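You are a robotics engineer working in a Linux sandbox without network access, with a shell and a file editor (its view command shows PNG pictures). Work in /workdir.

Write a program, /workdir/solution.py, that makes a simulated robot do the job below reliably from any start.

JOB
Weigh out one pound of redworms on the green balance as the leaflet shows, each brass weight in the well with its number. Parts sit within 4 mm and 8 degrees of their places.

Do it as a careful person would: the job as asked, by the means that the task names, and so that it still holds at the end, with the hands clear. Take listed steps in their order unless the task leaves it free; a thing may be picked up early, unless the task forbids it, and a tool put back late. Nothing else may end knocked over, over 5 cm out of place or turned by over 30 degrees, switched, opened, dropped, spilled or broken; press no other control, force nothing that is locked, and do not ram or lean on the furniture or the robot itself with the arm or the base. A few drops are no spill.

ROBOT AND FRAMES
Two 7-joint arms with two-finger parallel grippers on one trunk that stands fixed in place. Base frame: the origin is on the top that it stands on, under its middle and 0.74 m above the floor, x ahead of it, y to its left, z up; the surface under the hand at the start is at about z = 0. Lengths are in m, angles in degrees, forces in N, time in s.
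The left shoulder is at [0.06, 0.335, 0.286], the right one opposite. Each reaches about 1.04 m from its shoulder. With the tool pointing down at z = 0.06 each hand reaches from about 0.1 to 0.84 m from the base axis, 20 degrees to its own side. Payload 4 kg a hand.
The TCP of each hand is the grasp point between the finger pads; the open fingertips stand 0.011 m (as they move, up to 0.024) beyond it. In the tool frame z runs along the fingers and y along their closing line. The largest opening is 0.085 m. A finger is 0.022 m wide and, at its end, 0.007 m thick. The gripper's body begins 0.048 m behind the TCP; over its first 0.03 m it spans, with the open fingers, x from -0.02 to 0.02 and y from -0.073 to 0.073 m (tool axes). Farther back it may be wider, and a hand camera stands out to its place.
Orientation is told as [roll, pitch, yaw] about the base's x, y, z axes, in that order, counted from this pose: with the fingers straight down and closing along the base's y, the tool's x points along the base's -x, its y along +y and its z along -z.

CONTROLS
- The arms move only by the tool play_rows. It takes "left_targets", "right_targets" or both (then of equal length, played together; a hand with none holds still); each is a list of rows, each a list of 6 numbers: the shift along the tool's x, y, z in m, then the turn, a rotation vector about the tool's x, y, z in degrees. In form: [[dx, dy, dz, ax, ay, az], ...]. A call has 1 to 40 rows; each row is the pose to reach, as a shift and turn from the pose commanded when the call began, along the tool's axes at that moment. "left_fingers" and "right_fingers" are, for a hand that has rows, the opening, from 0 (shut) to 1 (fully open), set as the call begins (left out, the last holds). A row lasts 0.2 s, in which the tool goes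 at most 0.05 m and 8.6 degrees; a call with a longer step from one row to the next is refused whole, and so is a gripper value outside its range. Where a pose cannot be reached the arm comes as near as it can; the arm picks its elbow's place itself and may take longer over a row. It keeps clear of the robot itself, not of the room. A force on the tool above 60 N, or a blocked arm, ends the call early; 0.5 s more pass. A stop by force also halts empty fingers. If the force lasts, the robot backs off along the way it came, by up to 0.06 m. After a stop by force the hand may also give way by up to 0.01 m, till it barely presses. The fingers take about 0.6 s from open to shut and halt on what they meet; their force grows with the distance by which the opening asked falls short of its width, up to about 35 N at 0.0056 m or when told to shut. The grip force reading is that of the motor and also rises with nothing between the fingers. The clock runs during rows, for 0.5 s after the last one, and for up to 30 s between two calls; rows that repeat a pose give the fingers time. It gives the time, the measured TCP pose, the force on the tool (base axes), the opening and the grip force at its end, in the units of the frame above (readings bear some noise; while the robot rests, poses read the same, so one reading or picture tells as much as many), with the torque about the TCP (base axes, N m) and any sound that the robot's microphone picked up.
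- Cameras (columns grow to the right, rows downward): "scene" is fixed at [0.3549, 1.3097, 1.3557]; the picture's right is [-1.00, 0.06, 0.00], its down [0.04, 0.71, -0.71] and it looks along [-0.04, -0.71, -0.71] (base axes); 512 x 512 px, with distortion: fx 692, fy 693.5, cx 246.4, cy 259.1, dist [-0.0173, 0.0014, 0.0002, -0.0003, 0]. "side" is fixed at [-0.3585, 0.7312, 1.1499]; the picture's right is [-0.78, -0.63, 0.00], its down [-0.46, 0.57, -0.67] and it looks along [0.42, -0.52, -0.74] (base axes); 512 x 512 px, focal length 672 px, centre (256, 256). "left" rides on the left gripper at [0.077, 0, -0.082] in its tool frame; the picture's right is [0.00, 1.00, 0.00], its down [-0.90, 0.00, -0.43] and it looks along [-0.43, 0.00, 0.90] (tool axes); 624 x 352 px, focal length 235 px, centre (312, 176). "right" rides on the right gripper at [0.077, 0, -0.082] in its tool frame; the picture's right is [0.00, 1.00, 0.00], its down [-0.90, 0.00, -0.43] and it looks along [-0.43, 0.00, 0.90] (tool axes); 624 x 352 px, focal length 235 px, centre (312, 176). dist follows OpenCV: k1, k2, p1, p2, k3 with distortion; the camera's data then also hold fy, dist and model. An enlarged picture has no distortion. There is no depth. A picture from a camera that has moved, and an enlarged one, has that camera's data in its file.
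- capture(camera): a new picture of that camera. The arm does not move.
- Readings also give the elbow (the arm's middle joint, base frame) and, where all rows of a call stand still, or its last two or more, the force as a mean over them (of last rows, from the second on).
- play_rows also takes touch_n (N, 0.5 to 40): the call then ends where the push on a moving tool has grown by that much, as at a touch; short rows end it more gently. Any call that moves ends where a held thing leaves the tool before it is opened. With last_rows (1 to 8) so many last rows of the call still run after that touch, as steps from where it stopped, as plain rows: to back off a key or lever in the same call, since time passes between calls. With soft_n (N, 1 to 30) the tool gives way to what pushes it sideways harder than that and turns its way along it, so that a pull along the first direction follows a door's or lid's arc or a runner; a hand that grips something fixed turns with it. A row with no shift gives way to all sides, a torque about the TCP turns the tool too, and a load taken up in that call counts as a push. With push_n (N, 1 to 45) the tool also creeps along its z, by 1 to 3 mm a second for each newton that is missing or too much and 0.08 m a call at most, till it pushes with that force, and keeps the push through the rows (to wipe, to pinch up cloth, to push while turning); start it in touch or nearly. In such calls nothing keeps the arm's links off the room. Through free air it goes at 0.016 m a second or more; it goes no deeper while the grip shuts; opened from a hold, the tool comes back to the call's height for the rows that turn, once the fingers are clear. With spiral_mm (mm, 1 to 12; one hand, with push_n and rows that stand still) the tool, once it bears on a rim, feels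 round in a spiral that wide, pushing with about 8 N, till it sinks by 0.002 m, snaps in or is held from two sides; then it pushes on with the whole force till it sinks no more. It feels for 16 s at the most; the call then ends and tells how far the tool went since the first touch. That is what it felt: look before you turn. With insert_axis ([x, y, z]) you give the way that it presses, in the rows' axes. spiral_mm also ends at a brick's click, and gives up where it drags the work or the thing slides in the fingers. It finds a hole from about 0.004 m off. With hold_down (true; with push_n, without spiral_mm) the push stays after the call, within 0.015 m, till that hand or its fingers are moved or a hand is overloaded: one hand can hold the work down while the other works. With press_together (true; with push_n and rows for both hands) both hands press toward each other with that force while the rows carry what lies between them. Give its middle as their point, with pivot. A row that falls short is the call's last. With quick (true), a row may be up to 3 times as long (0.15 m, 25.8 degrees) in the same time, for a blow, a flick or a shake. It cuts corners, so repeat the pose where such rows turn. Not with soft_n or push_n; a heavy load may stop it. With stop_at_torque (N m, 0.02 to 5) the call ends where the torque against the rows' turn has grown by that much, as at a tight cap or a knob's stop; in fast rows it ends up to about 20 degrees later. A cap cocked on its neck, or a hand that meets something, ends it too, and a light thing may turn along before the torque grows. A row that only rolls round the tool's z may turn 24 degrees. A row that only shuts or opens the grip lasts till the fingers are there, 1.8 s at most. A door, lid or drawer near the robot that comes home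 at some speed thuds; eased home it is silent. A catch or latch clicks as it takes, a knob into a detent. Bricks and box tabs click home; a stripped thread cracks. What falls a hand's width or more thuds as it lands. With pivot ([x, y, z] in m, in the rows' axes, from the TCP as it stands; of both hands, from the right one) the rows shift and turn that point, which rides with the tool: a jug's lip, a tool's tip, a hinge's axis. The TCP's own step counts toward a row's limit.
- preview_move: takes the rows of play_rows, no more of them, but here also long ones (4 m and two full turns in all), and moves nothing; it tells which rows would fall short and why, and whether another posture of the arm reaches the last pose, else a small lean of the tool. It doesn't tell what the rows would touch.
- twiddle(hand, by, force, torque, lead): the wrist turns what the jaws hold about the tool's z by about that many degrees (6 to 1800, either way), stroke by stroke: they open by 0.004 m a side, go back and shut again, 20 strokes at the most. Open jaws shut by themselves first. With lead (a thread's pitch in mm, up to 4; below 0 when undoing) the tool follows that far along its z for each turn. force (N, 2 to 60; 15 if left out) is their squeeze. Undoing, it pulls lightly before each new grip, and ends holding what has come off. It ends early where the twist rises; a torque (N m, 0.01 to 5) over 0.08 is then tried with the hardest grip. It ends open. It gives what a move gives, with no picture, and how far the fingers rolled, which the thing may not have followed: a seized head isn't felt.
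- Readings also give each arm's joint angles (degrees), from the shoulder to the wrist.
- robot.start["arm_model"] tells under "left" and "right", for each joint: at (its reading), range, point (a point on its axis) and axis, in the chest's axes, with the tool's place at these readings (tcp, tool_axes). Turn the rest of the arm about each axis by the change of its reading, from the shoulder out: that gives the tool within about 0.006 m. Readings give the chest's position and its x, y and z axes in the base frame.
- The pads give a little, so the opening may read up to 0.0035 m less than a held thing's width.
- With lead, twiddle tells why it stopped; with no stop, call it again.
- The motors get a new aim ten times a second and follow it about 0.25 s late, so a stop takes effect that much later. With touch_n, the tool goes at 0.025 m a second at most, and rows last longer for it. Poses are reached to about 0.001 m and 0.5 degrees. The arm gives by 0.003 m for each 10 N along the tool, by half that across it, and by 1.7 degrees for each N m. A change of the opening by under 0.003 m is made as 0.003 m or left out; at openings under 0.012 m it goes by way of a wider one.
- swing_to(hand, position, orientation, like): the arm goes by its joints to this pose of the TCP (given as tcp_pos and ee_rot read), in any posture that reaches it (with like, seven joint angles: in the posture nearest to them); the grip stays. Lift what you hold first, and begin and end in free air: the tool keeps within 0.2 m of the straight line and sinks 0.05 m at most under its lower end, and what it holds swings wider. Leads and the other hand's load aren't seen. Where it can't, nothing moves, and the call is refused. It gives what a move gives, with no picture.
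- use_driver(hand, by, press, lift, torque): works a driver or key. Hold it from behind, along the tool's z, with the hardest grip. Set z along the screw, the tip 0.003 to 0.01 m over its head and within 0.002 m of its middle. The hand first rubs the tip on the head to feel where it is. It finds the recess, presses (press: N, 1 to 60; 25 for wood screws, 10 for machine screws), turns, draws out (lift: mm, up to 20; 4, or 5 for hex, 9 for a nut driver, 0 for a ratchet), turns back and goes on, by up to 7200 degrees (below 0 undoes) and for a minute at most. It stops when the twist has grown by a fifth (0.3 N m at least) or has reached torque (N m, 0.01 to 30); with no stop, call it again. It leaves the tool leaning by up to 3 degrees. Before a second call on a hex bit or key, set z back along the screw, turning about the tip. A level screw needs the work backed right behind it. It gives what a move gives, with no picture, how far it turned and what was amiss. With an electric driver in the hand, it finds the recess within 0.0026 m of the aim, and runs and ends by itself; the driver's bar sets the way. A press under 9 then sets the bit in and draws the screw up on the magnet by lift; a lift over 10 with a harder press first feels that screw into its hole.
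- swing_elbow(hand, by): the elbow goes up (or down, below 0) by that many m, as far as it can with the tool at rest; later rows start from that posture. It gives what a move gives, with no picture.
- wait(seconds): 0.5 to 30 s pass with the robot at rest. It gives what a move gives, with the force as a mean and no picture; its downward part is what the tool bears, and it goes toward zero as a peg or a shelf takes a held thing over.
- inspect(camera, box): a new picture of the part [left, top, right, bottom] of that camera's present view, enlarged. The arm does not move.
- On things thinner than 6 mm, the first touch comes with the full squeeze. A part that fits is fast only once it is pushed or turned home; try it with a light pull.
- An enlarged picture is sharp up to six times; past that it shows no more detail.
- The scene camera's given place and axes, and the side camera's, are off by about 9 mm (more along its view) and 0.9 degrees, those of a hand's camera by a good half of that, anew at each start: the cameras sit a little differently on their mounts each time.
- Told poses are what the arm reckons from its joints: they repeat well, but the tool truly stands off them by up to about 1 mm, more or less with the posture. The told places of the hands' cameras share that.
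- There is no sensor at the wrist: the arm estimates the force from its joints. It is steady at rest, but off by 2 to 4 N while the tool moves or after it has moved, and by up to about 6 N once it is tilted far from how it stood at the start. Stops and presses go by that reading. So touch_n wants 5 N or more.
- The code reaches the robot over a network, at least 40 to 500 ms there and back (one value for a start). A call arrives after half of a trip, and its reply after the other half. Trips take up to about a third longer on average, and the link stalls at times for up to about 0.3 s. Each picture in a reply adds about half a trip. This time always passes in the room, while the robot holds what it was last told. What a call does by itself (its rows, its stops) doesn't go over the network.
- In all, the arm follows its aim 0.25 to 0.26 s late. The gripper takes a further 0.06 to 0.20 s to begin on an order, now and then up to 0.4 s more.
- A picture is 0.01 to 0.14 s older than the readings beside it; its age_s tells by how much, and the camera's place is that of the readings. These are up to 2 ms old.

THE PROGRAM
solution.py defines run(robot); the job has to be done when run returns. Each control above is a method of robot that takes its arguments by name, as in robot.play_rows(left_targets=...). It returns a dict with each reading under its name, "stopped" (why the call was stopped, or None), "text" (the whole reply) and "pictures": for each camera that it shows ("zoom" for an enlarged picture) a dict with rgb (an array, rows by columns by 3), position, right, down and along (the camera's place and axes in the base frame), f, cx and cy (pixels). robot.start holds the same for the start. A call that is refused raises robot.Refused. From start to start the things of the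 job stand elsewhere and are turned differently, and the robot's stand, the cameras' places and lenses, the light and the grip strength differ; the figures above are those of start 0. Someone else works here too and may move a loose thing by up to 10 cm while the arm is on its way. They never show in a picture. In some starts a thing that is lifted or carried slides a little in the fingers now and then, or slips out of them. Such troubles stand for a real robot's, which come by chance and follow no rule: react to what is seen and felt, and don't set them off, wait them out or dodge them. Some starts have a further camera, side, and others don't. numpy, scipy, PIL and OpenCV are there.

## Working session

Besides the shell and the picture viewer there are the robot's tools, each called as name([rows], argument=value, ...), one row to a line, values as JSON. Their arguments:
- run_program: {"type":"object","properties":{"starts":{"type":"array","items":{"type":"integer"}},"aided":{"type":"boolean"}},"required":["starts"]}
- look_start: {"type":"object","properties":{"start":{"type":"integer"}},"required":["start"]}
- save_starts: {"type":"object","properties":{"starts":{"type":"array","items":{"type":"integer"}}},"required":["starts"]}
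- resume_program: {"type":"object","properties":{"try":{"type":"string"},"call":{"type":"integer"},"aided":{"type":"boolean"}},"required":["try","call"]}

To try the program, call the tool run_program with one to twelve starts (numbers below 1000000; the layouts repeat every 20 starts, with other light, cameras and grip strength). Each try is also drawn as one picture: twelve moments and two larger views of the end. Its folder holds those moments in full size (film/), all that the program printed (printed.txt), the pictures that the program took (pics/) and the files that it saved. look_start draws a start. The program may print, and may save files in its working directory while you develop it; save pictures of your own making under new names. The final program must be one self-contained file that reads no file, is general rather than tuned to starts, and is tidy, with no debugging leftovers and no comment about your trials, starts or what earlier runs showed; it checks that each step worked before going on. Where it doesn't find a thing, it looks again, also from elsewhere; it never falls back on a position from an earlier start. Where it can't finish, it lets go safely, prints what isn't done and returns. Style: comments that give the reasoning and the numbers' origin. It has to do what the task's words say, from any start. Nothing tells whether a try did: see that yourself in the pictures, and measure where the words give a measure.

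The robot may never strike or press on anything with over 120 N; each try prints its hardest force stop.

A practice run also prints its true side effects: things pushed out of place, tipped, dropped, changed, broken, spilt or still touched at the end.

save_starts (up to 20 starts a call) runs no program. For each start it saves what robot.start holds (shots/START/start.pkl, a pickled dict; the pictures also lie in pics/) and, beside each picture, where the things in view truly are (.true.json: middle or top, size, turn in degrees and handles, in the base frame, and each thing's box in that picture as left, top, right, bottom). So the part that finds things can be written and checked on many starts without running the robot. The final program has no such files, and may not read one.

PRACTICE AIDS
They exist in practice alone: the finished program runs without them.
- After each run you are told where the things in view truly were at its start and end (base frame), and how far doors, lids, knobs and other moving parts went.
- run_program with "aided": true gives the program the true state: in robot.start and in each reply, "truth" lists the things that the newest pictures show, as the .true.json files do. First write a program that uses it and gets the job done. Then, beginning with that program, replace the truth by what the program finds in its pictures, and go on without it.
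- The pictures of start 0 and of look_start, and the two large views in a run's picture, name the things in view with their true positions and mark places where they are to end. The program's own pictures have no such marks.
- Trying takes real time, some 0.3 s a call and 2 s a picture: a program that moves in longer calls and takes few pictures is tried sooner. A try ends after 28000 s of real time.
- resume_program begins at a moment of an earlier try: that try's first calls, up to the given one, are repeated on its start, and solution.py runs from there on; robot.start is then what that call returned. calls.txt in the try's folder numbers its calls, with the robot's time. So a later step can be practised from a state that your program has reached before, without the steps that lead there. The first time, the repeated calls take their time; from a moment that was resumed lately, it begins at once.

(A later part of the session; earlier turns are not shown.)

run_program(starts=[63,64,66,70,71,73,74,75,76,77,78,79], aided=true)

```text
start 63: the program ran to its end; ended at 1329 s after 496 calls; force stops 0; side effects: none; picture: runs/014_start63/film.png
truly, at the start (base frame, m): green counter balance middle [0.314, -0.102, 0.069], turned 37.0 degrees; black weight plate middle [0.441, 0.297, 0.04], turned -95.0 degrees; white cup holder middle [0.518, -0.437, 0.04], turned 34.0 degrees; eight ounce weight middle [0.105, 0.121, 0.022], turned 63.0 degrees; four ounce weight middle [0.245, 0.365, 0.027], turned 117.0 degrees; two ounce weight middle [0.182, 0.25, 0.01], turned 44.0 degrees; two ounce weight middle [0.393, 0.157, 0.024], turned -56.0 degrees; redworm portion middle [0.507, 0.014, 0.032], turned 63.0 degrees; redworm portion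 middle [0.178, -0.299, 0.037], turned 45.0 degrees; redworm portion middle [0.171, -0.452, 0.032], turned -7.0 degrees; redworm portion middle [0.31, -0.395, 0.041], turned 44.0 degrees; right pan carrier middle [0.382, -0.051, 0.072], turned to 0.0 degrees (shut -5.0, open 5.0); balance beam middle [0.314, -0.102, 0.046], turned to -0.0 degrees (shut -2.0, open 2.0); left pan carrier middle [0.246, -0.153, 0.072], turned to 0.0 degrees (shut -5.0, open 5.0); portions board middle [0.367, -0.413, 0.012], turned -92.0 degrees; weights board middle [0.39, 0.235, 0.012], turned -90.0 degrees
truly, at the end (base frame, m): green counter balance middle [0.314, -0.102, 0.069], turned 37.0 degrees; black weight plate middle [0.247, -0.153, 0.107], turned 37.0 degrees; white cup holder middle [0.382, -0.05, 0.107], turned 127.0 degrees; eight ounce weight middle [0.202, -0.147, 0.114], turned 116.0 degrees; four ounce weight middle [0.253, -0.108, 0.11], turned 49.0 degrees; two ounce weight middle [0.24, -0.197, 0.107], turned -151.0 degrees; two ounce weight middle [0.292, -0.16, 0.107], turned -92.0 degrees; redworm portion middle [0.337, -0.045, 0.124], turned 33.0 degrees; redworm portion middle [0.427, -0.056, 0.124], turned -4.0 degrees; redworm portion middle [0.389, -0.005, 0.124], turned 76.0 degrees; redworm portion middle [0.377, -0.096, 0.124], turned 97.0 degrees; portions board middle [0.367, -0.413, 0.012], turned -92.0 degrees
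truly, parts that move: right pan carrier turns from -5 (shut) to 5 (open) degrees: 0 at the start, -2.2 to 2.2 on the way, 0.1 at the end; balance beam turns from -2 (shut) to 2 (open) degrees: -0 at the start, -2.2 to 2.2 on the way, -0.1 at the end; left pan carrier turns from -5 (shut) to 5 (open) degrees: 0 at the start, -2.2 to 2.2 on the way, 0.1 at the end
Setback: the 2 oz weight slipped out of the fingers.
Setback: something is in the way of the cup of redworms.
One pound of redworms is weighed out.
calls 496 time 1330 cpu 365

start 64: the program ran to its end; ended at 1958 s after 645 calls; force stops 0; side effects: none; picture: runs/014_start64/film.png
truly, at the start (base frame, m): green counter balance middle [0.339, 0.215, 0.069], turned -167.0 degrees; black weight plate middle [0.377, 0.635, 0.039], turned -19.0 degrees; white cup holder middle [0.398, -0.279, 0.04], turned -77.0 degrees; eight ounce weight middle [0.26, 0.503, 0.031], turned 127.0 degrees; four ounce weight middle [0.252, 0.35, 0.027], turned 152.0 degrees; two ounce weight middle [0.223, 0.663, 0.01], turned 22.0 degrees; two ounce weight middle [0.423, 0.487, 0.024], turned -29.0 degrees; redworm portion middle [0.447, 0.056, 0.032], turned 160.0 degrees; redworm portion middle [0.122, 0.034, 0.026], turned -111.0 degrees; redworm portion middle [0.24, -0.13, 0.041], turned 15.0 degrees; redworm portion middle [0.143, -0.228, 0.036], turned 143.0 degrees; left pan carrier middle [0.422, 0.235, 0.072], turned to 0.0 degrees (shut -5.0, open 5.0); portions board middle [0.338, -0.146, 0.012], turned -89.0 degrees; weights board middle [0.34, 0.485, 0.012], turned -90.0 degrees; right pan carrier middle [0.256, 0.195, 0.072], turned to 0.0 degrees (shut -5.0, open 5.0);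 balance beam middle [0.339, 0.215, 0.046], turned to -0.0 degrees (shut -2.0, open 2.0)
truly, at the end (base frame, m): green counter balance middle [0.339, 0.215, 0.069], turned -167.0 degrees; black weight plate middle [0.422, 0.234, 0.107], turned -166.0 degrees; white cup holder middle [0.257, 0.195, 0.107], turned 13.0 degrees; eight ounce weight middle [0.46, 0.211, 0.114], turned 72.0 degrees; four ounce weight middle [0.399, 0.196, 0.11], turned 171.0 degrees; two ounce weight middle [0.445, 0.273, 0.107], turned -50.0 degrees; two ounce weight middle [0.383, 0.258, 0.107], turned -62.0 degrees; redworm portion middle [0.295, 0.172, 0.124], turned -123.0 degrees; redworm portion middle [0.217, 0.22, 0.124], turned 157.0 degrees; redworm portion middle [0.282, 0.232, 0.124], turned 26.0 degrees; redworm portion middle [0.233, 0.156, 0.124], turned 141.0 degrees; weights board middle [0.34, 0.485, 0.012], turned -90.0 degrees; portions board middle [0.338, -0.146, 0.012], turned -89.0 degrees; left pan carrier middle [0.422, 0.235, 0.072], turned to 0.0 degrees (shut -5.0, open 5.0); right pan carrier middle [0.256, 0.195, 0.072], turned to 0.0 degrees (shut -5.0, open 5.0); balance beam middle [0.339, 0.215, 0.046], turned to -0.0 degrees (shut -2.0, open 2.0)
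truly, parts that move: left pan carrier turns from -5 (shut) to 5 (open) degrees: 0 at the start, -2.2 to 2.2 on the way, 0 at the end; right pan carrier turns from -5 (shut) to 5 (open) degrees: 0 at the start, -2.2 to 2.2 on the way, 0 at the end; balance beam turns from -2 (shut) to 2 (open) degrees: -0 at the start, -2.2 to 2.2 on the way, -0 at the end
Setback: the black weight plate slipped out of the fingers.
Setback: the white cup holder slipped out of the fingers.
Setback: the fingers did not close on the 8 oz weight as they should.
Setback: the 4 oz weight slipped out of the fingers.
Setback: the 2 oz weight slipped out of the fingers.
Setback: the cup of redworms slipped out of the fingers.
Setback: the cup of redworms would not go into its place.
One pound of redworms is weighed out.
calls 645 time 1957 cpu 483

start 66: the program ran to its end; ended at 1120 s after 351 calls; force stops 0; side effects: none; picture: runs/014_start66/film.png
truly, at the start (base frame, m): green counter balance middle [0.368, 0.053, 0.069], turned -23.0 degrees; black weight plate middle [0.363, 0.491, 0.038], turned 171.0 degrees; white cup holder middle [0.503, -0.287, 0.04], turned 85.0 degrees; eight ounce weight middle [0.259, 0.214, 0.031], turned 77.0 degrees; four ounce weight middle [0.226, 0.271, 0.027], turned -75.0 degrees; two ounce weight middle [0.158, 0.191, 0.015], turned -16.0 degrees; two ounce weight middle [0.473, 0.407, 0.024], turned 93.0 degrees; redworm portion middle [0.402, -0.159, 0.041], turned -85.0 degrees; redworm portion middle [0.158, -0.198, 0.032], turned 77.0 degrees; redworm portion middle [0.264, -0.323, 0.041], turned -64.0 degrees; redworm portion middle [0.276, -0.495, 0.026], turned 177.0 degrees; right pan carrier middle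 [0.446, 0.02, 0.072], turned to 0.0 degrees (shut -5.0, open 5.0); left pan carrier middle [0.29, 0.086, 0.072], turned to 0.0 degrees (shut -5.0, open 5.0); balance beam middle [0.368, 0.053, 0.046], turned to -0.0 degrees (shut -2.0, open 2.0); portions board middle [0.39, -0.295, 0.012], turned -90.0 degrees; leaflet middle [0.68, 0.02, 0.133], turned -90.0 degrees
truly, at the end (base frame, m): green counter balance middle [0.368, 0.053, 0.069], turned -23.0 degrees; black weight plate middle [0.29, 0.086, 0.107], turned -23.0 degrees; white cup holder middle [0.446, 0.02, 0.107], turned 157.0 degrees; eight ounce weight middle [0.274, 0.128, 0.114], turned 70.0 degrees; four ounce weight middle [0.331, 0.103, 0.11], turned -99.0 degrees; two ounce weight middle [0.248, 0.069, 0.107], turned 37.0 degrees; two ounce weight middle [0.307, 0.044, 0.107], turned 36.0 degrees; redworm portion middle [0.429, 0.063, 0.124], turned -18.0 degrees; redworm portion middle [0.487, 0.037, 0.124], turned 173.0 degrees; redworm portion middle [0.405, 0.004, 0.124], turned -12.0 degrees; redworm portion middle [0.463, -0.022, 0.124], turned 31.0 degrees; weights board middle [0.39, 0.335, 0.012], turned -90.0 degrees; portions board middle [0.39, -0.295, 0.012], turned -90.0 degrees
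truly, parts that move: right pan carrier turns from -5 (shut) to 5 (open) degrees: 0 at the start, -1.7 to 2.2 on the way, 0 at the end; left pan carrier turns from -5 (shut) to 5 (open) degrees: 0 at the start, -1.7 to 2.2 on the way, 0 at the end; balance beam turns from -2 (shut) to 2 (open) degrees: -0 at the start, -2.2 to 1.7 on the way, -0 at the end
Setback: the cup of redworms has shifted.
One pound of redworms is weighed out.
calls 351 time 1120 cpu 289

start 70: the program ran to its end; ended at 1332 s after 501 calls; force stops 0; side effects: none; picture: runs/014_start70/film.png
truly, at the start (base frame, m): green counter balance middle [0.338, 0.046, 0.069], turned 42.0 degrees; black weight plate middle [0.366, 0.306, 0.04], turned 105.0 degrees; white cup holder middle [0.477, -0.325, 0.041], turned 105.0 degrees; eight ounce weight middle [0.272, 0.515, 0.031], turned 150.0 degrees; four ounce weight middle [0.192, 0.496, 0.027], turned 147.0 degrees; two ounce weight middle [0.162, 0.33, 0.024], turned -59.0 degrees; two ounce weight middle [0.533, 0.433, 0.01], turned -85.0 degrees; redworm portion middle [0.31, -0.142, 0.041], turned 59.0 degrees; redworm portion middle [0.155, -0.376, 0.038], turned -7.0 degrees; redworm portion middle [0.116, -0.241, 0.026], turned -94.0 degrees; redworm portion middle [0.262, -0.37, 0.041], turned -54.0 degrees; right pan carrier middle [0.401, 0.102, 0.072], turned to 0.0 degrees (shut -5.0, open 5.0); portions board middle [0.34, -0.245, 0.012], turned -90.0 degrees; balance beam middle [0.338, 0.046, 0.046], turned to -0.0 degrees (shut -2.0, open 2.0); leaflet middle [0.627, 0.083, 0.133], turned -90.0 degrees; left pan carrier middle [0.275, -0.011, 0.072], turned to 0.0 degrees (shut -5.0,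 open 5.0)
truly, at the end (base frame, m): green counter balance middle [0.338, 0.046, 0.069], turned 42.0 degrees; black weight plate middle [0.275, -0.011, 0.107], turned 42.0 degrees; white cup holder middle [0.402, 0.103, 0.107], turned 132.0 degrees; eight ounce weight middle [0.231, -0.008, 0.114], turned 41.0 degrees; four ounce weight middle [0.277, 0.034, 0.11], turned 52.0 degrees; two ounce weight middle [0.321, -0.013, 0.107], turned -32.0 degrees; two ounce weight middle [0.272, -0.056, 0.107], turned 29.0 degrees; redworm portion middle [0.357, 0.104, 0.124], turned 30.0 degrees; redworm portion middle [0.404, 0.148, 0.124], turned -24.0 degrees; redworm portion middle [0.447, 0.1, 0.124], turned -139.0 degrees; redworm portion middle [0.399, 0.058, 0.124], turned -114.0 degrees; weights board middle [0.329, 0.395, 0.012], turned -93.0 degrees; portions board middle [0.34, -0.245, 0.012], turned -90.0 degrees
truly, parts that move: right pan carrier turns from -5 (shut) to 5 (open) degrees: 0 at the start, -2.1 to 2.2 on the way, 0.1 at the end; balance beam turns from -2 (shut) to 2 (open) degrees: -0 at the start, -2.2 to 2.1 on the way, -0.1 at the end; left pan carrier turns from -5 (shut) to 5 (open) degrees: 0 at the start, -2.1 to 2.2 on the way, 0.1 at the end
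Setback: the black weight plate slipped out of the fingers.
Setback: the cup of redworms could not be lifted.
One pound of redworms is weighed out.
calls 501 time 1332 cpu 346

start 71: the program ran to its end; ended at 1248 s after 425 calls; force stops 0; side effects: none; picture: runs/014_start71/film.png
truly, at the start (base frame, m): green counter balance middle [0.384, 0.062, 0.069], turned -176.0 degrees; black weight plate middle [0.414, 0.456, 0.04], turned -27.0 degrees; white cup holder middle [0.493, -0.36, 0.04], turned -178.0 degrees; eight ounce weight middle [0.316, 0.294, 0.031], turned 43.0 degrees; four ounce weight middle [0.22, 0.315, 0.027], turned -9.0 degrees; two ounce weight middle [0.288, 0.474, 0.024], turned 136.0 degrees; two ounce weight middle [0.48, 0.319, 0.024], turned -77.0 degrees; redworm portion middle [0.408, -0.099, 0.026], turned 152.0 degrees; redworm portion middle [0.329, -0.278, 0.041], turned 90.0 degrees; redworm portion middle [0.236, -0.309, 0.041], turned 77.0 degrees; redworm portion middle [0.139, -0.202, 0.032], turned -153.0 degrees; left pan carrier middle [0.469, 0.068, 0.072], turned to 0.0 degrees (shut -5.0, open 5.0); balance beam middle [0.384, 0.062, 0.046], turned to -0.0 degrees (shut -2.0, open 2.0); right pan carrier middle [0.299, 0.056, 0.072], turned to 0.0 degrees (shut -5.0, open 5.0); weights board middle [0.381, 0.355, 0.012], turned -85.0 degrees; portions board middle [0.39, -0.295, 0.012], turned -90.0 degrees
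truly, at the end (base frame, m): green counter balance middle [0.384, 0.062, 0.069], turned -176.0 degrees; black weight plate middle [0.469, 0.069, 0.107], turned -176.0 degrees; white cup holder middle [0.3, 0.057, 0.107], turned -86.0 degrees; eight ounce weight middle [0.503, 0.039, 0.114], turned 18.0 degrees; four ounce weight middle [0.441, 0.034, 0.11], turned 149.0 degrees; two ounce weight middle [0.5, 0.102, 0.107], turned 82.0 degrees; two ounce weight middle [0.436, 0.098, 0.107], turned -102.0 degrees; redworm portion middle [0.266, 0.087, 0.124], turned 165.0 degrees; redworm portion middle [0.334, 0.027, 0.124], turned -163.0 degrees; redworm portion middle [0.33, 0.091, 0.124], turned 142.0 degrees; redworm portion middle [0.271, 0.023, 0.124], turned 164.0 degrees; weights board middle [0.381, 0.355, 0.012], turned -85.0 degrees; portions board middle [0.39, -0.295, 0.012], turned -90.0 degrees
truly, parts that move: left pan carrier turns from -5 (shut) to 5 (open) degrees: 0 at the start, -1.3 to 2.2 on the way, 0 at the end; balance beam turns from -2 (shut) to 2 (open) degrees: -0 at the start, -2.2 to 1.3 on the way, -0 at the end; right pan carrier turns from -5 (shut) to 5 (open) degrees: 0 at the start, -1.3 to 2.2 on the way, 0 at the end
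Setback: the 4 oz weight slipped out of the fingers.
Setback: the cup of redworms slipped out of the fingers.
Setback: the cup of redworms slipped out of the fingers.
One pound of redworms is weighed out.
calls 425 time 1248 cpu 343

start 73: the program ran to its end; ended at 881 s after 354 calls; force stops 0; side effects: none; picture: runs/014_start73/film.png
truly, at the start (base frame, m): green counter balance middle [0.342, 0.023, 0.069], turned -179.0 degrees; black weight plate middle [0.398, 0.342, 0.04], turned -79.0 degrees; white cup holder middle [0.448, -0.311, 0.04], turned -109.0 degrees; eight ounce weight middle [0.217, 0.486, 0.031], turned 5.0 degrees; four ounce weight middle [0.211, 0.299, 0.027], turned 37.0 degrees; two ounce weight middle [0.276, 0.44, 0.024], turned -67.0 degrees; two ounce weight middle [0.342, 0.466, 0.024], turned -87.0 degrees; redworm portion middle [0.377, -0.128, 0.041], turned 91.0 degrees; redworm portion middle [0.259, -0.102, 0.041], turned 100.0 degrees; redworm portion middle [0.248, -0.228, 0.041], turned -116.0 degrees; redworm portion middle [0.238, -0.352, 0.041], turned -57.0 degrees; left pan carrier middle [0.427, 0.025, 0.072], turned to 0.0 degrees (shut -5.0, open 5.0); balance beam middle [0.342, 0.023, 0.046], turned to -0.0 degrees (shut -2.0, open 2.0); portions board middle [0.387, -0.247, 0.012], turned -95.0 degrees; right pan carrier middle [0.257, 0.021, 0.072], turned to 0.0 degrees (shut -5.0, open 5.0); leaflet middle [0.68, 0.07, 0.133], turned -90.0 degrees
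truly, at the end (base frame, m): green counter balance middle [0.342, 0.023, 0.069], turned -179.0 degrees; black weight plate middle [0.427, 0.024, 0.107], turned -179.0 degrees; white cup holder middle [0.257, 0.022, 0.107], turned -89.0 degrees; eight ounce weight middle [0.46, -0.008, 0.114], turned 35.0 degrees; four ounce weight middle [0.396, -0.008, 0.11], turned 99.0 degrees; two ounce weight middle [0.458, 0.057, 0.107], turned -127.0 degrees; two ounce weight middle [0.395, 0.055, 0.107], turned -162.0 degrees; redworm portion middle [0.291, -0.009, 0.124], turned -178.0 degrees; redworm portion middle [0.289, 0.055, 0.124], turned 72.0 degrees; redworm portion middle [0.226, -0.01, 0.124], turned -130.0 degrees; redworm portion middle [0.225, 0.053, 0.124], turned 81.0 degrees; weights board middle [0.369, 0.402, 0.012], turned -84.0 degrees; portions board middle [0.387, -0.247, 0.012], turned -95.0 degrees
truly, parts that move: left pan carrier turns from -5 (shut) to 5 (open) degrees: 0 at the start, -2.2 to 2.2 on the way, 0.1 at the end; balance beam turns from -2 (shut) to 2 (open) degrees: -0 at the start, -2.2 to 2.2 on the way, -0.1 at the end; right pan carrier turns from -5 (shut) to 5 (open) degrees: 0 at the start, -2.2 to 2.2 on the way, 0.1 at the end
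One pound of redworms is weighed out.
calls 354 time 881 cpu 258

start 74: the program ran to its end; ended at 1534 s after 551 calls; force stops 0; side effects: none; picture: runs/014_start74/film.png
truly, at the start (base frame, m): green counter balance middle [0.344, 0.01, 0.069], turned -167.0 degrees; black weight plate middle [0.362, 0.494, 0.04], turned -170.0 degrees; white cup holder middle [0.465, -0.313, 0.041], turned -32.0 degrees; eight ounce weight middle [0.175, 0.396, 0.031], turned 48.0 degrees; four ounce weight middle [0.262, 0.373, 0.027], turned 88.0 degrees; two ounce weight middle [0.131, 0.328, 0.01], turned -43.0 degrees; two ounce weight middle [0.465, 0.301, 0.024], turned -89.0 degrees; redworm portion middle [0.41, -0.146, 0.041], turned 123.0 degrees; redworm portion middle [0.115, -0.098, 0.032], turned -85.0 degrees; redworm portion middle [0.193, -0.228, 0.041], turned -95.0 degrees; redworm portion middle [0.228, -0.371, 0.041], turned 129.0 degrees; leaflet middle [0.63, 0.07, 0.133], turned -90.0 degrees; left pan carrier middle [0.427, 0.03, 0.072], turned to 0.0 degrees (shut -5.0, open 5.0); portions board middle [0.34, -0.245, 0.012], turned -90.0 degrees; weights board middle [0.34, 0.385, 0.012], turned -90.0 degrees; balance beam middle [0.344, 0.01, 0.046], turned to -0.0 degrees (shut -2.0, open 2.0)
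truly, at the end (base frame, m): green counter balance middle [0.344, 0.01, 0.069], turned -167.0 degrees; black weight plate middle [0.427, 0.029, 0.107], turned -167.0 degrees; white cup holder middle [0.261, -0.01, 0.107], turned 14.0 degrees; eight ounce weight middle [0.466, 0.005, 0.114], turned 77.0 degrees; four ounce weight middle [0.404, -0.009, 0.11], turned 28.0 degrees; two ounce weight middle [0.451, 0.069, 0.107], turned -39.0 degrees; two ounce weight middle [0.389, 0.053, 0.107], turned -121.0 degrees; redworm portion middle [0.3, -0.033, 0.124], turned 153.0 degrees; redworm portion middle [0.285, 0.03, 0.124], turned -85.0 degrees; redworm portion middle [0.223, 0.014, 0.124], turned -171.0 degrees; redworm portion middle [0.237, -0.05, 0.124], turned 176.0 degrees; weights board middle [0.34, 0.385, 0.012], turned -90.0 degrees; portions board middle [0.34, -0.245, 0.012], turned -90.0 degrees
truly, parts that move: left pan carrier turns from -5 (shut) to 5 (open) degrees: 0 at the start, -2.2 to 2.2 on the way, 0.1 at the end; balance beam turns from -2 (shut) to 2 (open) degrees: -0 at the start, -2.2 to 2.2 on the way, -0.1 at the end; right pan carrier turns from -5 (shut) to 5 (open) degrees: 0 at the start, -2.2 to 2.2 on the way, 0.1 at the end
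Setback: the 2 oz weight slipped out of the fingers.
Setback: the 2 oz weight slipped out of the fingers.
Setback: the 2 oz weight slipped out of the fingers.
Setback: the 2 oz weight slipped out of the fingers.
Setback: the 2 oz weight slipped out of the fingers.
Setback: the fingers did not close on the cup of redworms as they should.
One pound of redworms is weighed out.
calls 551 time 1534 cpu 382

start 75: the program ran to its end; ended at 1017 s after 372 calls; force stops 0; side effects: none; picture: runs/014_start75/film.png
truly, at the start (base frame, m): green counter balance middle [0.31, 0.02, 0.069], turned -90.0 degrees; black weight plate middle [0.364, 0.403, 0.04], turned -133.0 degrees; white cup holder middle [0.474, -0.318, 0.04], turned 116.0 degrees; eight ounce weight middle [0.279, 0.249, 0.031], turned -112.0 degrees; four ounce weight middle [0.117, 0.26, 0.018], turned 164.0 degrees; two ounce weight middle [0.241, 0.383, 0.024], turned 23.0 degrees; two ounce weight middle [0.502, 0.265, 0.024], turned 62.0 degrees; redworm portion middle [0.456, -0.001, 0.032], turned 10.0 degrees; redworm portion middle [0.252, -0.17, 0.041], turned -4.0 degrees; redworm portion middle [0.105, -0.155, 0.032], turned 137.0 degrees; redworm portion middle [0.186, -0.368, 0.041], turned -13.0 degrees; left pan carrier middle [0.31, 0.105, 0.072], turned to 0.0 degrees (shut -5.0, open 5.0); leaflet middle [0.63, 0.02, 0.133], turned -90.0 degrees; balance beam middle [0.31, 0.02, 0.046], turned to -0.0 degrees (shut -2.0, open 2.0); right pan carrier middle [0.31, -0.065, 0.072], turned to 0.0 degrees (shut -5.0, open 5.0); portions board middle [0.34, -0.295, 0.012], turned -90.0 degrees
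truly, at the end (base frame, m): green counter balance middle [0.31, 0.02, 0.069], turned -90.0 degrees; black weight plate middle [0.31, 0.105, 0.107], turned -90.0 degrees; white cup holder middle [0.311, -0.064, 0.107], turned -180.0 degrees; eight ounce weight middle [0.342, 0.136, 0.114], turned -113.0 degrees; four ounce weight middle [0.342, 0.072, 0.11], turned 120.0 degrees; two ounce weight middle [0.279, 0.136, 0.107], turned -36.0 degrees; two ounce weight middle [0.279, 0.072, 0.107], turned 15.0 degrees; redworm portion middle [0.342, -0.032, 0.124], turned -4.0 degrees; redworm portion middle [0.278, -0.032, 0.124], turned 56.0 degrees; redworm portion middle [0.343, -0.096, 0.124], turned 153.0 degrees; redworm portion middle [0.278, -0.096, 0.124], turned 32.0 degrees; weights board middle [0.341, 0.337, 0.012], turned -89.0 degrees; portions board middle [0.34, -0.295, 0.012], turned -90.0 degrees
truly, parts that move: left pan carrier turns from -5 (shut) to 5 (open) degrees: 0 at the start, -1.8 to 2.2 on the way, 0.1 at the end; balance beam turns from -2 (shut) to 2 (open) degrees: -0 at the start, -2.2 to 1.8 on the way, -0.1 at the end; right pan carrier turns from -5 (shut) to 5 (open) degrees: 0 at the start, -1.8 to 2.2 on the way, 0.1 at the end
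One pound of redworms is weighed out.
calls 372 time 1017 cpu 265

start 76: the program ran to its end; ended at 1126 s after 424 calls; force stops 0; side effects: none; picture: runs/014_start76/film.png
truly, at the start (base frame, m): green counter balance middle [0.307, 0.127, 0.069], turned 28.0 degrees; black weight plate middle [0.359, 0.463, 0.04], turned 73.0 degrees; white cup holder middle [0.547, -0.22, 0.04], turned 139.0 degrees; eight ounce weight middle [0.235, 0.492, 0.031], turned -65.0 degrees; four ounce weight middle [0.17, 0.286, 0.018], turned 87.0 degrees; two ounce weight middle [0.201, 0.288, 0.01], turned 46.0 degrees; two ounce weight middle [0.482, 0.567, 0.024], turned 157.0 degrees; redworm portion middle [0.357, -0.077, 0.041], turned -73.0 degrees; redworm portion middle [0.124, -0.053, 0.032], turned 11.0 degrees; redworm portion middle [0.17, -0.21, 0.026], turned 116.0 degrees; redworm portion middle [0.293, -0.324, 0.041], turned -85.0 degrees; left pan carrier middle [0.232, 0.088, 0.072], turned to 0.0 degrees (shut -5.0, open 5.0); right pan carrier middle [0.382, 0.166, 0.072], turned to 0.0 degrees (shut -5.0, open 5.0); weights board middle [0.395, 0.428, 0.012], turned -89.0 degrees; balance beam middle [0.307, 0.127, 0.046], turned to -0.0 degrees (shut -2.0, open 2.0); portions board middle [0.39, -0.195, 0.012], turned -90.0 degrees
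truly, at the end (base frame, m): green counter balance middle [0.307, 0.127, 0.069], turned 28.0 degrees; black weight plate middle [0.232, 0.088, 0.107], turned 28.0 degrees; white cup holder middle [0.383, 0.167, 0.107], turned -153.0 degrees; eight ounce weight middle [0.189, 0.101, 0.114], turned -172.0 degrees; four ounce weight middle [0.245, 0.131, 0.11], turned 129.0 degrees; two ounce weight middle [0.218, 0.045, 0.107], turned -162.0 degrees; two ounce weight middle [0.275, 0.075, 0.107], turned 83.0 degrees; redworm portion middle [0.34, 0.18, 0.124], turned -124.0 degrees; redworm portion middle [0.369, 0.124, 0.124], turned -66.0 degrees; redworm portion middle [0.427, 0.153, 0.124], turned 62.0 degrees; redworm portion middle [0.396, 0.209, 0.124], turned 79.0 degrees; weights board middle [0.395, 0.428, 0.012], turned -89.0 degrees; portions board middle [0.39, -0.195, 0.012], turned -90.0 degrees
truly, parts that move: left pan carrier turns from -5 (shut) to 5 (open) degrees: 0 at the start, -1.6 to 2.2 on the way, 0.1 at the end; right pan carrier turns from -5 (shut) to 5 (open) degrees: 0 at the start, -1.6 to 2.2 on the way, 0.1 at the end; balance beam turns from -2 (shut) to 2 (open) degrees: -0 at the start, -2.2 to 1.6 on the way, -0.1 at the end
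Setback: the white cup holder slipped out of the fingers.
One pound of redworms is weighed out.
calls 424 time 1126 cpu 311

start 77: the program ran to its end; ended at 1020 s after 358 calls; force stops 0; side effects: none; picture: runs/014_start77/film.png
truly, at the start (base frame, m): green counter balance middle [0.349, 0.162, 0.069], turned 21.0 degrees; black weight plate middle [0.436, 0.453, 0.04], turned 164.0 degrees; white cup holder middle [0.51, -0.19, 0.04], turned -81.0 degrees; eight ounce weight middle [0.306, 0.406, 0.031], turned -118.0 degrees; four ounce weight middle [0.187, 0.344, 0.014], turned 95.0 degrees; two ounce weight middle [0.219, 0.549, 0.024], turned -45.0 degrees; two ounce weight middle [0.346, 0.342, 0.024], turned 16.0 degrees; redworm portion middle [0.487, 0.012, 0.032], turned -97.0 degrees; redworm portion middle [0.314, -0.321, 0.041], turned -98.0 degrees; redworm portion middle [0.298, -0.164, 0.041], turned 101.0 degrees; redworm portion middle [0.117, -0.141, 0.032], turned -45.0 degrees; right pan carrier middle [0.428, 0.193, 0.072], turned to 0.0 degrees (shut -5.0, open 5.0); balance beam middle [0.349, 0.162, 0.046], turned to -0.0 degrees (shut -2.0, open 2.0); left pan carrier middle [0.27, 0.131, 0.072], turned to 0.0 degrees (shut -5.0, open 5.0); portions board middle [0.39, -0.195, 0.012], turned -90.0 degrees; weights board middle [0.39, 0.436, 0.012], turned -88.0 degrees
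truly, at the end (base frame, m): green counter balance middle [0.349, 0.162, 0.069], turned 21.0 degrees; black weight plate middle [0.27, 0.131, 0.107], turned 21.0 degrees; white cup holder middle [0.428, 0.193, 0.107], turned -69.0 degrees; eight ounce weight middle [0.228, 0.149, 0.114], turned 173.0 degrees; four ounce weight middle [0.288, 0.172, 0.11], turned -159.0 degrees; two ounce weight middle [0.252, 0.09, 0.107], turned -144.0 degrees; two ounce weight middle [0.311, 0.112, 0.107], turned -22.0 degrees; redworm portion middle [0.387, 0.211, 0.124], turned -75.0 degrees; redworm portion middle [0.446, 0.235, 0.124], turned 103.0 degrees; redworm portion middle [0.41, 0.151, 0.124], turned 122.0 degrees; redworm portion middle [0.469, 0.175, 0.124], turned 35.0 degrees; weights board middle [0.39, 0.436, 0.012], turned -88.0 degrees; portions board middle [0.39, -0.195, 0.012], turned -90.0 degrees
truly, parts that move: right pan carrier turns from -5 (shut) to 5 (open) degrees: 0 at the start, -2 to 2.2 on the way, -0 at the end; balance beam turns from -2 (shut) to 2 (open) degrees: -0 at the start, -2.2 to 2 on the way, 0 at the end; left pan carrier turns from -5 (shut) to 5 (open) degrees: 0 at the start, -2 to 2.2 on the way, -0 at the end
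One pound of redworms is weighed out.
calls 358 time 1019 cpu 280

start 78: the program ran to its end; ended at 1012 s after 382 calls; force stops 0; side effects: none; picture: runs/014_start78/film.png
truly, at the start (base frame, m): green counter balance middle [0.253, -0.037, 0.069], turned -30.0 degrees; black weight plate middle [0.414, 0.424, 0.04], turned -13.0 degrees; white cup holder middle [0.473, -0.415, 0.041], turned 78.0 degrees; eight ounce weight middle [0.047, 0.182, 0.022], turned 105.0 degrees; four ounce weight middle [0.233, 0.37, 0.027], turned -173.0 degrees; two ounce weight middle [0.29, 0.217, 0.024], turned 145.0 degrees; two ounce weight middle [0.416, 0.228, 0.024], turned 156.0 degrees; redworm portion middle [0.465, -0.09, 0.032], turned -69.0 degrees; redworm portion middle [0.153, -0.3, 0.037], turned -68.0 degrees; redworm portion middle [0.254, -0.213, 0.041], turned -163.0 degrees; redworm portion middle [0.226, -0.481, 0.041], turned -122.0 degrees; leaflet middle [0.63, -0.03, 0.133], turned -90.0 degrees; portions board middle [0.34, -0.345, 0.012], turned -90.0 degrees; right pan carrier middle [0.327, -0.08, 0.072], turned to 0.0 degrees (shut -5.0, open 5.0); balance beam middle [0.253, -0.037, 0.046], turned to -0.0 degrees (shut -2.0, open 2.0); weights board middle [0.34, 0.285, 0.012], turned -90.0 degrees
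truly, at the end (base frame, m): green counter balance middle [0.253, -0.037, 0.069], turned -30.0 degrees; black weight plate middle [0.179, 0.006, 0.107], turned -30.0 degrees; white cup holder middle [0.327, -0.079, 0.107], turned 150.0 degrees; eight ounce weight middle [0.167, 0.05, 0.114], turned 151.0 degrees; four ounce weight middle [0.223, 0.018, 0.11], turned 112.0 degrees; two ounce weight middle [0.135, -0.006, 0.107], turned 100.0 degrees; two ounce weight middle [0.191, -0.037, 0.107], turned 112.0 degrees; redworm portion middle [0.315, -0.036, 0.124], turned -54.0 degrees; redworm portion middle [0.338, -0.123, 0.124], turned -172.0 degrees; redworm portion middle [0.284, -0.09, 0.124], turned -147.0 degrees; redworm portion middle [0.371, -0.067, 0.124], turned -92.0 degrees; portions board middle [0.34, -0.345, 0.012], turned -90.0 degrees; weights board middle [0.34, 0.285, 0.012], turned -90.0 degrees
truly, parts that move: right pan carrier turns from -5 (shut) to 5 (open) degrees: 0 at the start, -1.7 to 2.2 on the way, 0.1 at the end; balance beam turns from -2 (shut) to 2 (open) degrees: -0 at the start, -2.2 to 1.7 on the way, -0.1 at the end; left pan carrier turns from -5 (shut) to 5 (open) degrees: 0 at the start, -1.7 to 2.2 on the way, 0.1 at the end
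One pound of redworms is weighed out.
calls 382 time 1012 cpu 283

start 79: the program ran to its end; ended at 1381 s after 477 calls; force stops 0; side effects: none; picture: runs/014_start79/film.png
truly, at the start (base frame, m): green counter balance middle [0.314, 0.038, 0.069], turned 172.0 degrees; black weight plate middle [0.513, 0.461, 0.04], turned 35.0 degrees; white cup holder middle [0.423, -0.243, 0.04], turned -10.0 degrees; eight ounce weight middle [0.141, 0.41, 0.022], turned -116.0 degrees; four ounce weight middle [0.264, 0.567, 0.027], turned 169.0 degrees; two ounce weight middle [0.257, 0.502, 0.024], turned -83.0 degrees; two ounce weight middle [0.381, 0.345, 0.024], turned -94.0 degrees; redworm portion middle [0.362, -0.096, 0.041], turned 120.0 degrees; redworm portion middle [0.262, -0.102, 0.041], turned -176.0 degrees; redworm portion middle [0.145, -0.096, 0.032], turned -142.0 degrees; redworm portion middle [0.297, -0.203, 0.041], turned -35.0 degrees; left pan carrier middle [0.398, 0.026, 0.072], turned to 0.0 degrees (shut -5.0, open 5.0); balance beam middle [0.314, 0.038, 0.046], turned to -0.0 degrees (shut -2.0, open 2.0); portions board middle [0.39, -0.195, 0.012], turned -90.0 degrees; right pan carrier middle [0.23, 0.05, 0.072], turned to 0.0 degrees (shut -5.0, open 5.0); leaflet middle [0.68, 0.12, 0.133], turned -90.0 degrees
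truly, at the end (base frame, m): green counter balance middle [0.314, 0.038, 0.069], turned 172.0 degrees; black weight plate middle [0.398, 0.025, 0.107], turned 172.0 degrees; white cup holder middle [0.23, 0.05, 0.107], turned 82.0 degrees; eight ounce weight middle [0.424, -0.012, 0.114], turned 141.0 degrees; four ounce weight middle [0.362, -0.002, 0.11], turned -118.0 degrees; two ounce weight middle [0.435, 0.052, 0.107], turned -152.0 degrees; two ounce weight middle [0.371, 0.061, 0.107], turned -132.0 degrees; redworm portion middle [0.257, 0.013, 0.124], turned -172.0 degrees; redworm portion middle [0.265, 0.076, 0.124], turned 130.0 degrees; redworm portion middle [0.203, 0.085, 0.124], turned 153.0 degrees; redworm portion middle [0.194, 0.022, 0.124], turned -59.0 degrees; weights board middle [0.39, 0.435, 0.012], turned -90.0 degrees; portions board middle [0.39, -0.195, 0.012], turned -90.0 degrees
truly, parts that move: left pan carrier turns from -5 (shut) to 5 (open) degrees: 0 at the start, -1.9 to 2.2 on the way, -0.1 at the end; balance beam turns from -2 (shut) to 2 (open) degrees: -0 at the start, -2.2 to 1.9 on the way, 0.1 at the end; right pan carrier turns from -5 (shut) to 5 (open) degrees: 0 at the start, -1.9 to 2.2 on the way, -0.1 at the end
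Setback: the fingers did not close on the black weight plate as they should.
Setback: the 4 oz weight slipped out of the fingers.
Setback: the 4 oz weight slipped out of the fingers.
Setback: the 8 oz weight slipped out of the fingers.
Setback: the 4 oz weight slipped out of the fingers.
Setback: the 8 oz weight slipped out of the fingers.
One pound of redworms is weighed out.
calls 477 time 1381 cpu 446
```

```bash
cd /workdir; for s in 63 64 70 74 79; do echo == $s; grep -B9 -A3 "SETBACK.*\(in the way\|did not close\|could not be\)" runs/014_start$s/diag.txt | cut -c1-215; done
```

```text
== 63
[326  948.7s]    rows left 6 {'touch_n': 7} tcp (505.4,14.2,57.6) F [-0.3, 0.9, -0.6] w 0.0692 g 0.0
[327  950.7s]    rows left 5 {'left_fingers': 0.0} tcp (505.7,13.8,58.4) F [-0.1, 0.7, -0.4] w 0.0544 g 42.3
[328  953.4s]    rows left 11 {} tcp (506.2,14.1,143.0) F [1.3, 0.8, -1.8] w 0.0544 g 43.1
[329  953.4s] gauge 0.78 cup of re at(506.8,14.0,118.5) tilt 0.4 yaw 0.3 slid (-0.3,0.1,0.4) [ 0.  -0.2  0. ] lag (-0.1,0.3,0.1)  | err(-0.2,0.0,1.5) true tilt 0 yaw 63.0
[334  960.2s] gauge 0.75 cup of re at(350.6,-30.0,215.6) tilt 30.4 yaw -48.8 slid (-18.9,2.4,-5.8) [ -2.9 -30.3  -3.1] lag (0.2,0.5,0.6)  | err(13.6,13.0,-4.4) true tilt 0 yaw 11.0
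[337  967.4s] gauge 0.61 cup of re at(336.8,-43.5,208.6) tilt 0.6 yaw -53.0 slid (-0.3,-0.4,1.1) [-0.1 -0.6  0.5] lag (-0.1,-0.3,0.5)  | err(10.8,8.5,-15.4) true tilt 31 yaw 3.0
[338  967.4s] refit ok  0.68 white cup at(381.4,-49.2,110.4) tilt 0.3 yaw 128.1 moved(0.0,-0.3,-0.3) 0.7deg views [338] | err(-0.6,0.8,0.4) true tilt 0 yaw 127.0
[339  976.4s] STOPPED play_rows stopped in row 6 (left hand): the force on the tool changed by as much as was asked; the commanded pose now lies on the row's line, as far along as the tool got
[339  976.4s]    rows left 6 {'touch_n': 7} tcp (331.8,-48.2,172.0) F [2.7, 2.3, 0.0] w 0.0544 g 42.0
[339  976.4s] SETBACK something is in the way of the cup of redworms ['white cup holder'] @ ['carry_out', 'put', 'lower']
[340  977.4s]    rows left 2 {} tcp (331.7,-48.8,187.5) F [2.3, 2.6, -2.2] w 0.0544 g 42.0
[344  987.1s] STOPPED play_rows stopped in row 9 (left hand): the force on the tool changed by as much as was asked; the commanded pose now lies on the row's line, as far along as the tool got
[344  987.1s]    rows left 9 {'touch_n': 7} tcp (434.4,150.2,58.0) F [1.0, 2.7, 0.9] w 0.054 g 40.3
== 64
[206  733.2s]    rows left 5 {'left_fingers': 1.0} tcp (383.2,257.3,198.6) F [-0.6, -0.5, -1.1] w 0.0847 g 0.1
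[207  733.2s] refit ok  0.90 black wei at(421.5,234.3,104.1) tilt 0.1 yaw -166.5 moved(-0.2,-0.1,-0.1) 0.0deg views [207] | err(-0.5,0.3,0.1) true tilt 0 yaw -166.0
[208  733.2s] refit ok  0.77 2 oz weig at(382.8,258.3,103.2) tilt 0.7 yaw -31.6 moved(-0.1,0.4,-0.6) 0.7deg views [208] | err(-0.2,0.3,-0.8) true tilt 0 yaw -62.0
[208  733.2s] PLAN (7s) left 8 oz weig at(259.9,502.9,30.4) tilt 0.0 yaw -0.0 cost 0.79 hold lean 0 z 57 w 16 open 30 final True goal(460.1,210.6,89.1)
[210  747.1s] refit ok  0.81 8 oz weig at(259.6,502.8,30.1) tilt 1.2 yaw -0.6 moved(-0.3,-0.1,-0.3) 1.4deg views [210] | err(-0.4,-0.2,-0.9) true tilt 0 yaw 127.0
[211  750.3s]    rows left 5 {'left_fingers': 0.351} tcp (259.3,503.0,136.2) F [0.9, -2.2, -0.2] w 0.0303 g 0.0
[212  754.1s]    rows left 7 {'touch_n': 7} tcp (258.9,502.3,64.8) F [0.0, -1.6, 1.8] w 0.0303 g 0.0
[213  756.4s]    rows left 5 {'left_fingers': 0.0} tcp (259.1,502.4,64.8) F [-0.1, -1.5, 1.7] w 0.0 g 32.7
[214  758.7s]    rows left 5 {'left_fingers': 0.351} tcp (259.1,502.4,64.8) F [-0.1, -1.6, 1.7] w 0.0299 g 0.0
[214  758.7s] SETBACK the fingers did not close on the 8 oz weight as they should ['8 oz weight'] @ ['carry_out', 'take']
[215  761.3s]    rows left 6 {} tcp (258.7,501.8,104.9) F [-1.2, -0.4, -1.1] w 0.0299 g 0.1
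[216  763.8s]    rows left 5 {'left_fingers': 1.0} tcp (258.7,501.7,104.5) F [-1.2, -0.4, -1.2] w 0.0853 g 0.1
[228  802.5s] identify 0.79 8 oz weig at(335.6,494.6,30.3) tilt 0.8 yaw -0.0 views [226, 228] | err(-0.4,-0.4,-0.7) true tilt 0 yaw 118.0
== 70
[335  942.0s] refit ok  0.92 white cup at(401.4,102.7,111.3) tilt 0.1 yaw 42.0 moved(0.2,0.0,0.3) 0.1deg views [335] | err(-0.6,-0.3,1.3) true tilt 0 yaw 132.0
[336  942.0s] refit ok  0.90 cup of re at(356.7,104.5,129.6) tilt 0.4 yaw -32.8 moved(0.2,-0.4,-0.2) 0.4deg views [336] | err(-0.3,0.5,2.6) true tilt 0 yaw 30.0
[336  942.0s] PLAN (0s) right cup of re at(262.2,-369.6,42.6) tilt 0.0 yaw 0.0 cost 0.94 hold lean 15 z 59 w 55 open 69 final True goal(399.0,57.6,96.2)
[338  947.5s] refit ok  0.86 cup of re at(262.1,-370.0,43.2) tilt 0.3 yaw -0.1 moved(-0.1,-0.5,0.6) 0.4deg views [338] | err(0.1,-0.0,2.2) true tilt 0 yaw -54.0
[339  949.7s]    rows right 5 {'right_fingers': 0.812} tcp (279.4,-373.9,135.2) F [0.4, -0.1, 1.5] w 0.0692 g 0.0
[340  953.1s]    rows right 7 {'touch_n': 7} tcp (263.5,-371.3,68.4) F [1.2, -1.8, 1.8] w 0.0692 g 0.0
[341  954.9s]    rows right 5 {'right_fingers': 0.0} tcp (263.7,-371.1,68.4) F [1.5, -2.2, 1.2] w 0.0553 g 25.0
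[342  957.3s] STOPPED play_rows stopped in row 10 (right hand): the held thing left the tool; the commanded pose is now the measured one
[342  957.3s]    rows right 11 {} tcp (278.4,-375.3,140.0) F [0.1, 0.1, 2.7] w 0.0096 g 2.9
[342  957.3s] SETBACK the cup of redworms could not be lifted ['cup of redworms'] @ ['carry_out', 'take']
[343  958.7s]    rows right 4 {} tcp (278.3,-375.1,169.0) F [-0.4, -1.2, 1.5] w 0.0 g 20.4
[344  960.9s]    rows right 5 {'right_fingers': 1.0} tcp (278.3,-375.1,168.7) F [-0.4, -1.2, 1.4] w 0.0852 g 0.1
[354  987.5s] identify 0.88 cup of re at(272.0,-372.3,43.5) tilt 0.3 yaw -0.0 views [352, 354] | err(0.0,0.7,2.5) true tilt 0 yaw -66.0
== 74
[391 1194.3s]    rows left 5 {'left_fingers': 1.0} tcp (449.7,67.5,199.5) F [1.3, -0.8, 0.7] w 0.0847 g 0.1
[392 1194.3s] refit ok  0.89 black wei at(427.2,28.7,104.1) tilt 0.1 yaw -166.5 moved(-0.2,-0.3,-0.1) 0.0deg views [392] | err(0.2,-0.3,0.1) true tilt 0 yaw -167.0
[393 1194.3s] refit ok  0.80 2 oz weig at(451.4,68.4,103.1) tilt 0.9 yaw -61.4 moved(0.6,1.2,-0.6) 0.9deg views [393] | err(0.4,-0.6,-0.9) true tilt 0 yaw -39.0
[395 1201.3s] PLAN (4s) right cup of re at(410.3,-144.3,42.6) tilt 0.0 yaw 0.0 cost 0.70 hold lean 0 z 58 w 55 open 69 final True goal(299.6,-32.1,96.0)
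[397 1208.2s] refit ok  0.87 cup of re at(410.5,-144.5,43.2) tilt 0.2 yaw 0.3 moved(0.2,-0.2,0.6) 0.4deg views [397] | err(0.5,1.5,2.2) true tilt 0 yaw 123.0
[398 1210.7s]    rows right 5 {'right_fingers': 0.812} tcp (410.0,-144.6,136.5) F [-1.7, -1.9, 0.7] w 0.0687 g 0.1
[399 1214.2s]    rows right 6 {'touch_n': 7} tcp (410.5,-145.5,67.3) F [-3.0, -0.8, 0.8] w 0.0687 g 0.1
[400 1216.5s]    rows right 5 {'right_fingers': 0.0} tcp (410.6,-145.5,67.5) F [-3.0, -0.7, 0.7] w 0.0 g 20.1
[401 1218.8s]    rows right 5 {'right_fingers': 0.812} tcp (410.5,-145.5,67.4) F [-3.0, -0.8, 0.7] w 0.0693 g 0.1
[401 1218.8s] SETBACK the fingers did not close on the cup of redworms as they should ['cup of redworms'] @ ['carry_out', 'take']
[402 1221.7s]    rows right 8 {} tcp (410.7,-145.9,127.8) F [-3.0, -1.9, -0.7] w 0.0693 g 0.1
[403 1223.6s]    rows right 5 {'right_fingers': 1.0} tcp (410.8,-145.9,127.6) F [-3.0, -2.0, -0.7] w 0.0853 g 0.0
[405 1227.5s] rss MB 201
== 79
[ 90  364.9s] identify 0.80 2 oz weig at(256.9,502.7,23.5) tilt 0.4 yaw 0.0 views [88, 90] | err(-0.1,0.7,-0.5) true tilt 0 yaw -83.0
[ 90  364.9s] FIRST LOOK missing [] cal ['(1.1,-0.5,-2.4)', '(3.1,3.8,-10.1)']
[ 90  364.9s] PLAN (3s) left black wei at(513.0,460.9,40.4) tilt 0.4 yaw 35.3 cost 0.59 hold lean 0 z 60 w 14 open 28 final True goal(397.5,25.2,77.0)
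[ 92  375.0s] refit ok  0.84 green bal at(315.9,36.6,70.0) tilt 0.0 yaw 171.6 moved(-0.4,-0.5,1.0) 0.0deg views [92] | err(1.9,-1.4,1.0) true tilt 0 yaw 172.0
[ 94  388.2s] refit ok  0.89 black wei at(513.2,460.8,40.3) tilt 0.0 yaw 35.3 moved(0.3,-0.0,-0.1) 0.4deg views [94] | err(0.2,-0.2,0.3) true tilt 0 yaw 35.0
[ 95  390.8s]    rows left 5 {'left_fingers': 0.329} tcp (513.3,461.3,140.3) F [-0.1, -0.6, -0.8] w 0.0276 g 0.0
[ 96  394.1s]    rows left 7 {'touch_n': 7} tcp (513.5,461.6,69.3) F [-0.2, 0.3, -0.5] w 0.0276 g 0.1
[ 97  396.1s]    rows left 5 {'left_fingers': 0.0} tcp (513.5,461.6,69.4) F [-0.2, 0.3, -0.5] w 0.0 g 35.5
[ 98  398.1s]    rows left 5 {'left_fingers': 0.329} tcp (513.6,461.6,69.4) F [-0.2, 0.3, -0.5] w 0.0281 g 0.0
[ 98  398.1s] SETBACK the fingers did not close on the black weight plate as they should ['black weight plate'] @ ['carry_out', 'take']
[ 99  401.0s]    rows left 8 {} tcp (513.1,461.7,129.6) F [-1.8, 0.1, -1.6] w 0.0281 g 0.0
[100  403.1s]    rows left 5 {'left_fingers': 1.0} tcp (513.1,461.6,129.6) F [-1.8, 0.1, -1.6] w 0.0853 g 0.1
[102  406.6s] rss MB 206
```

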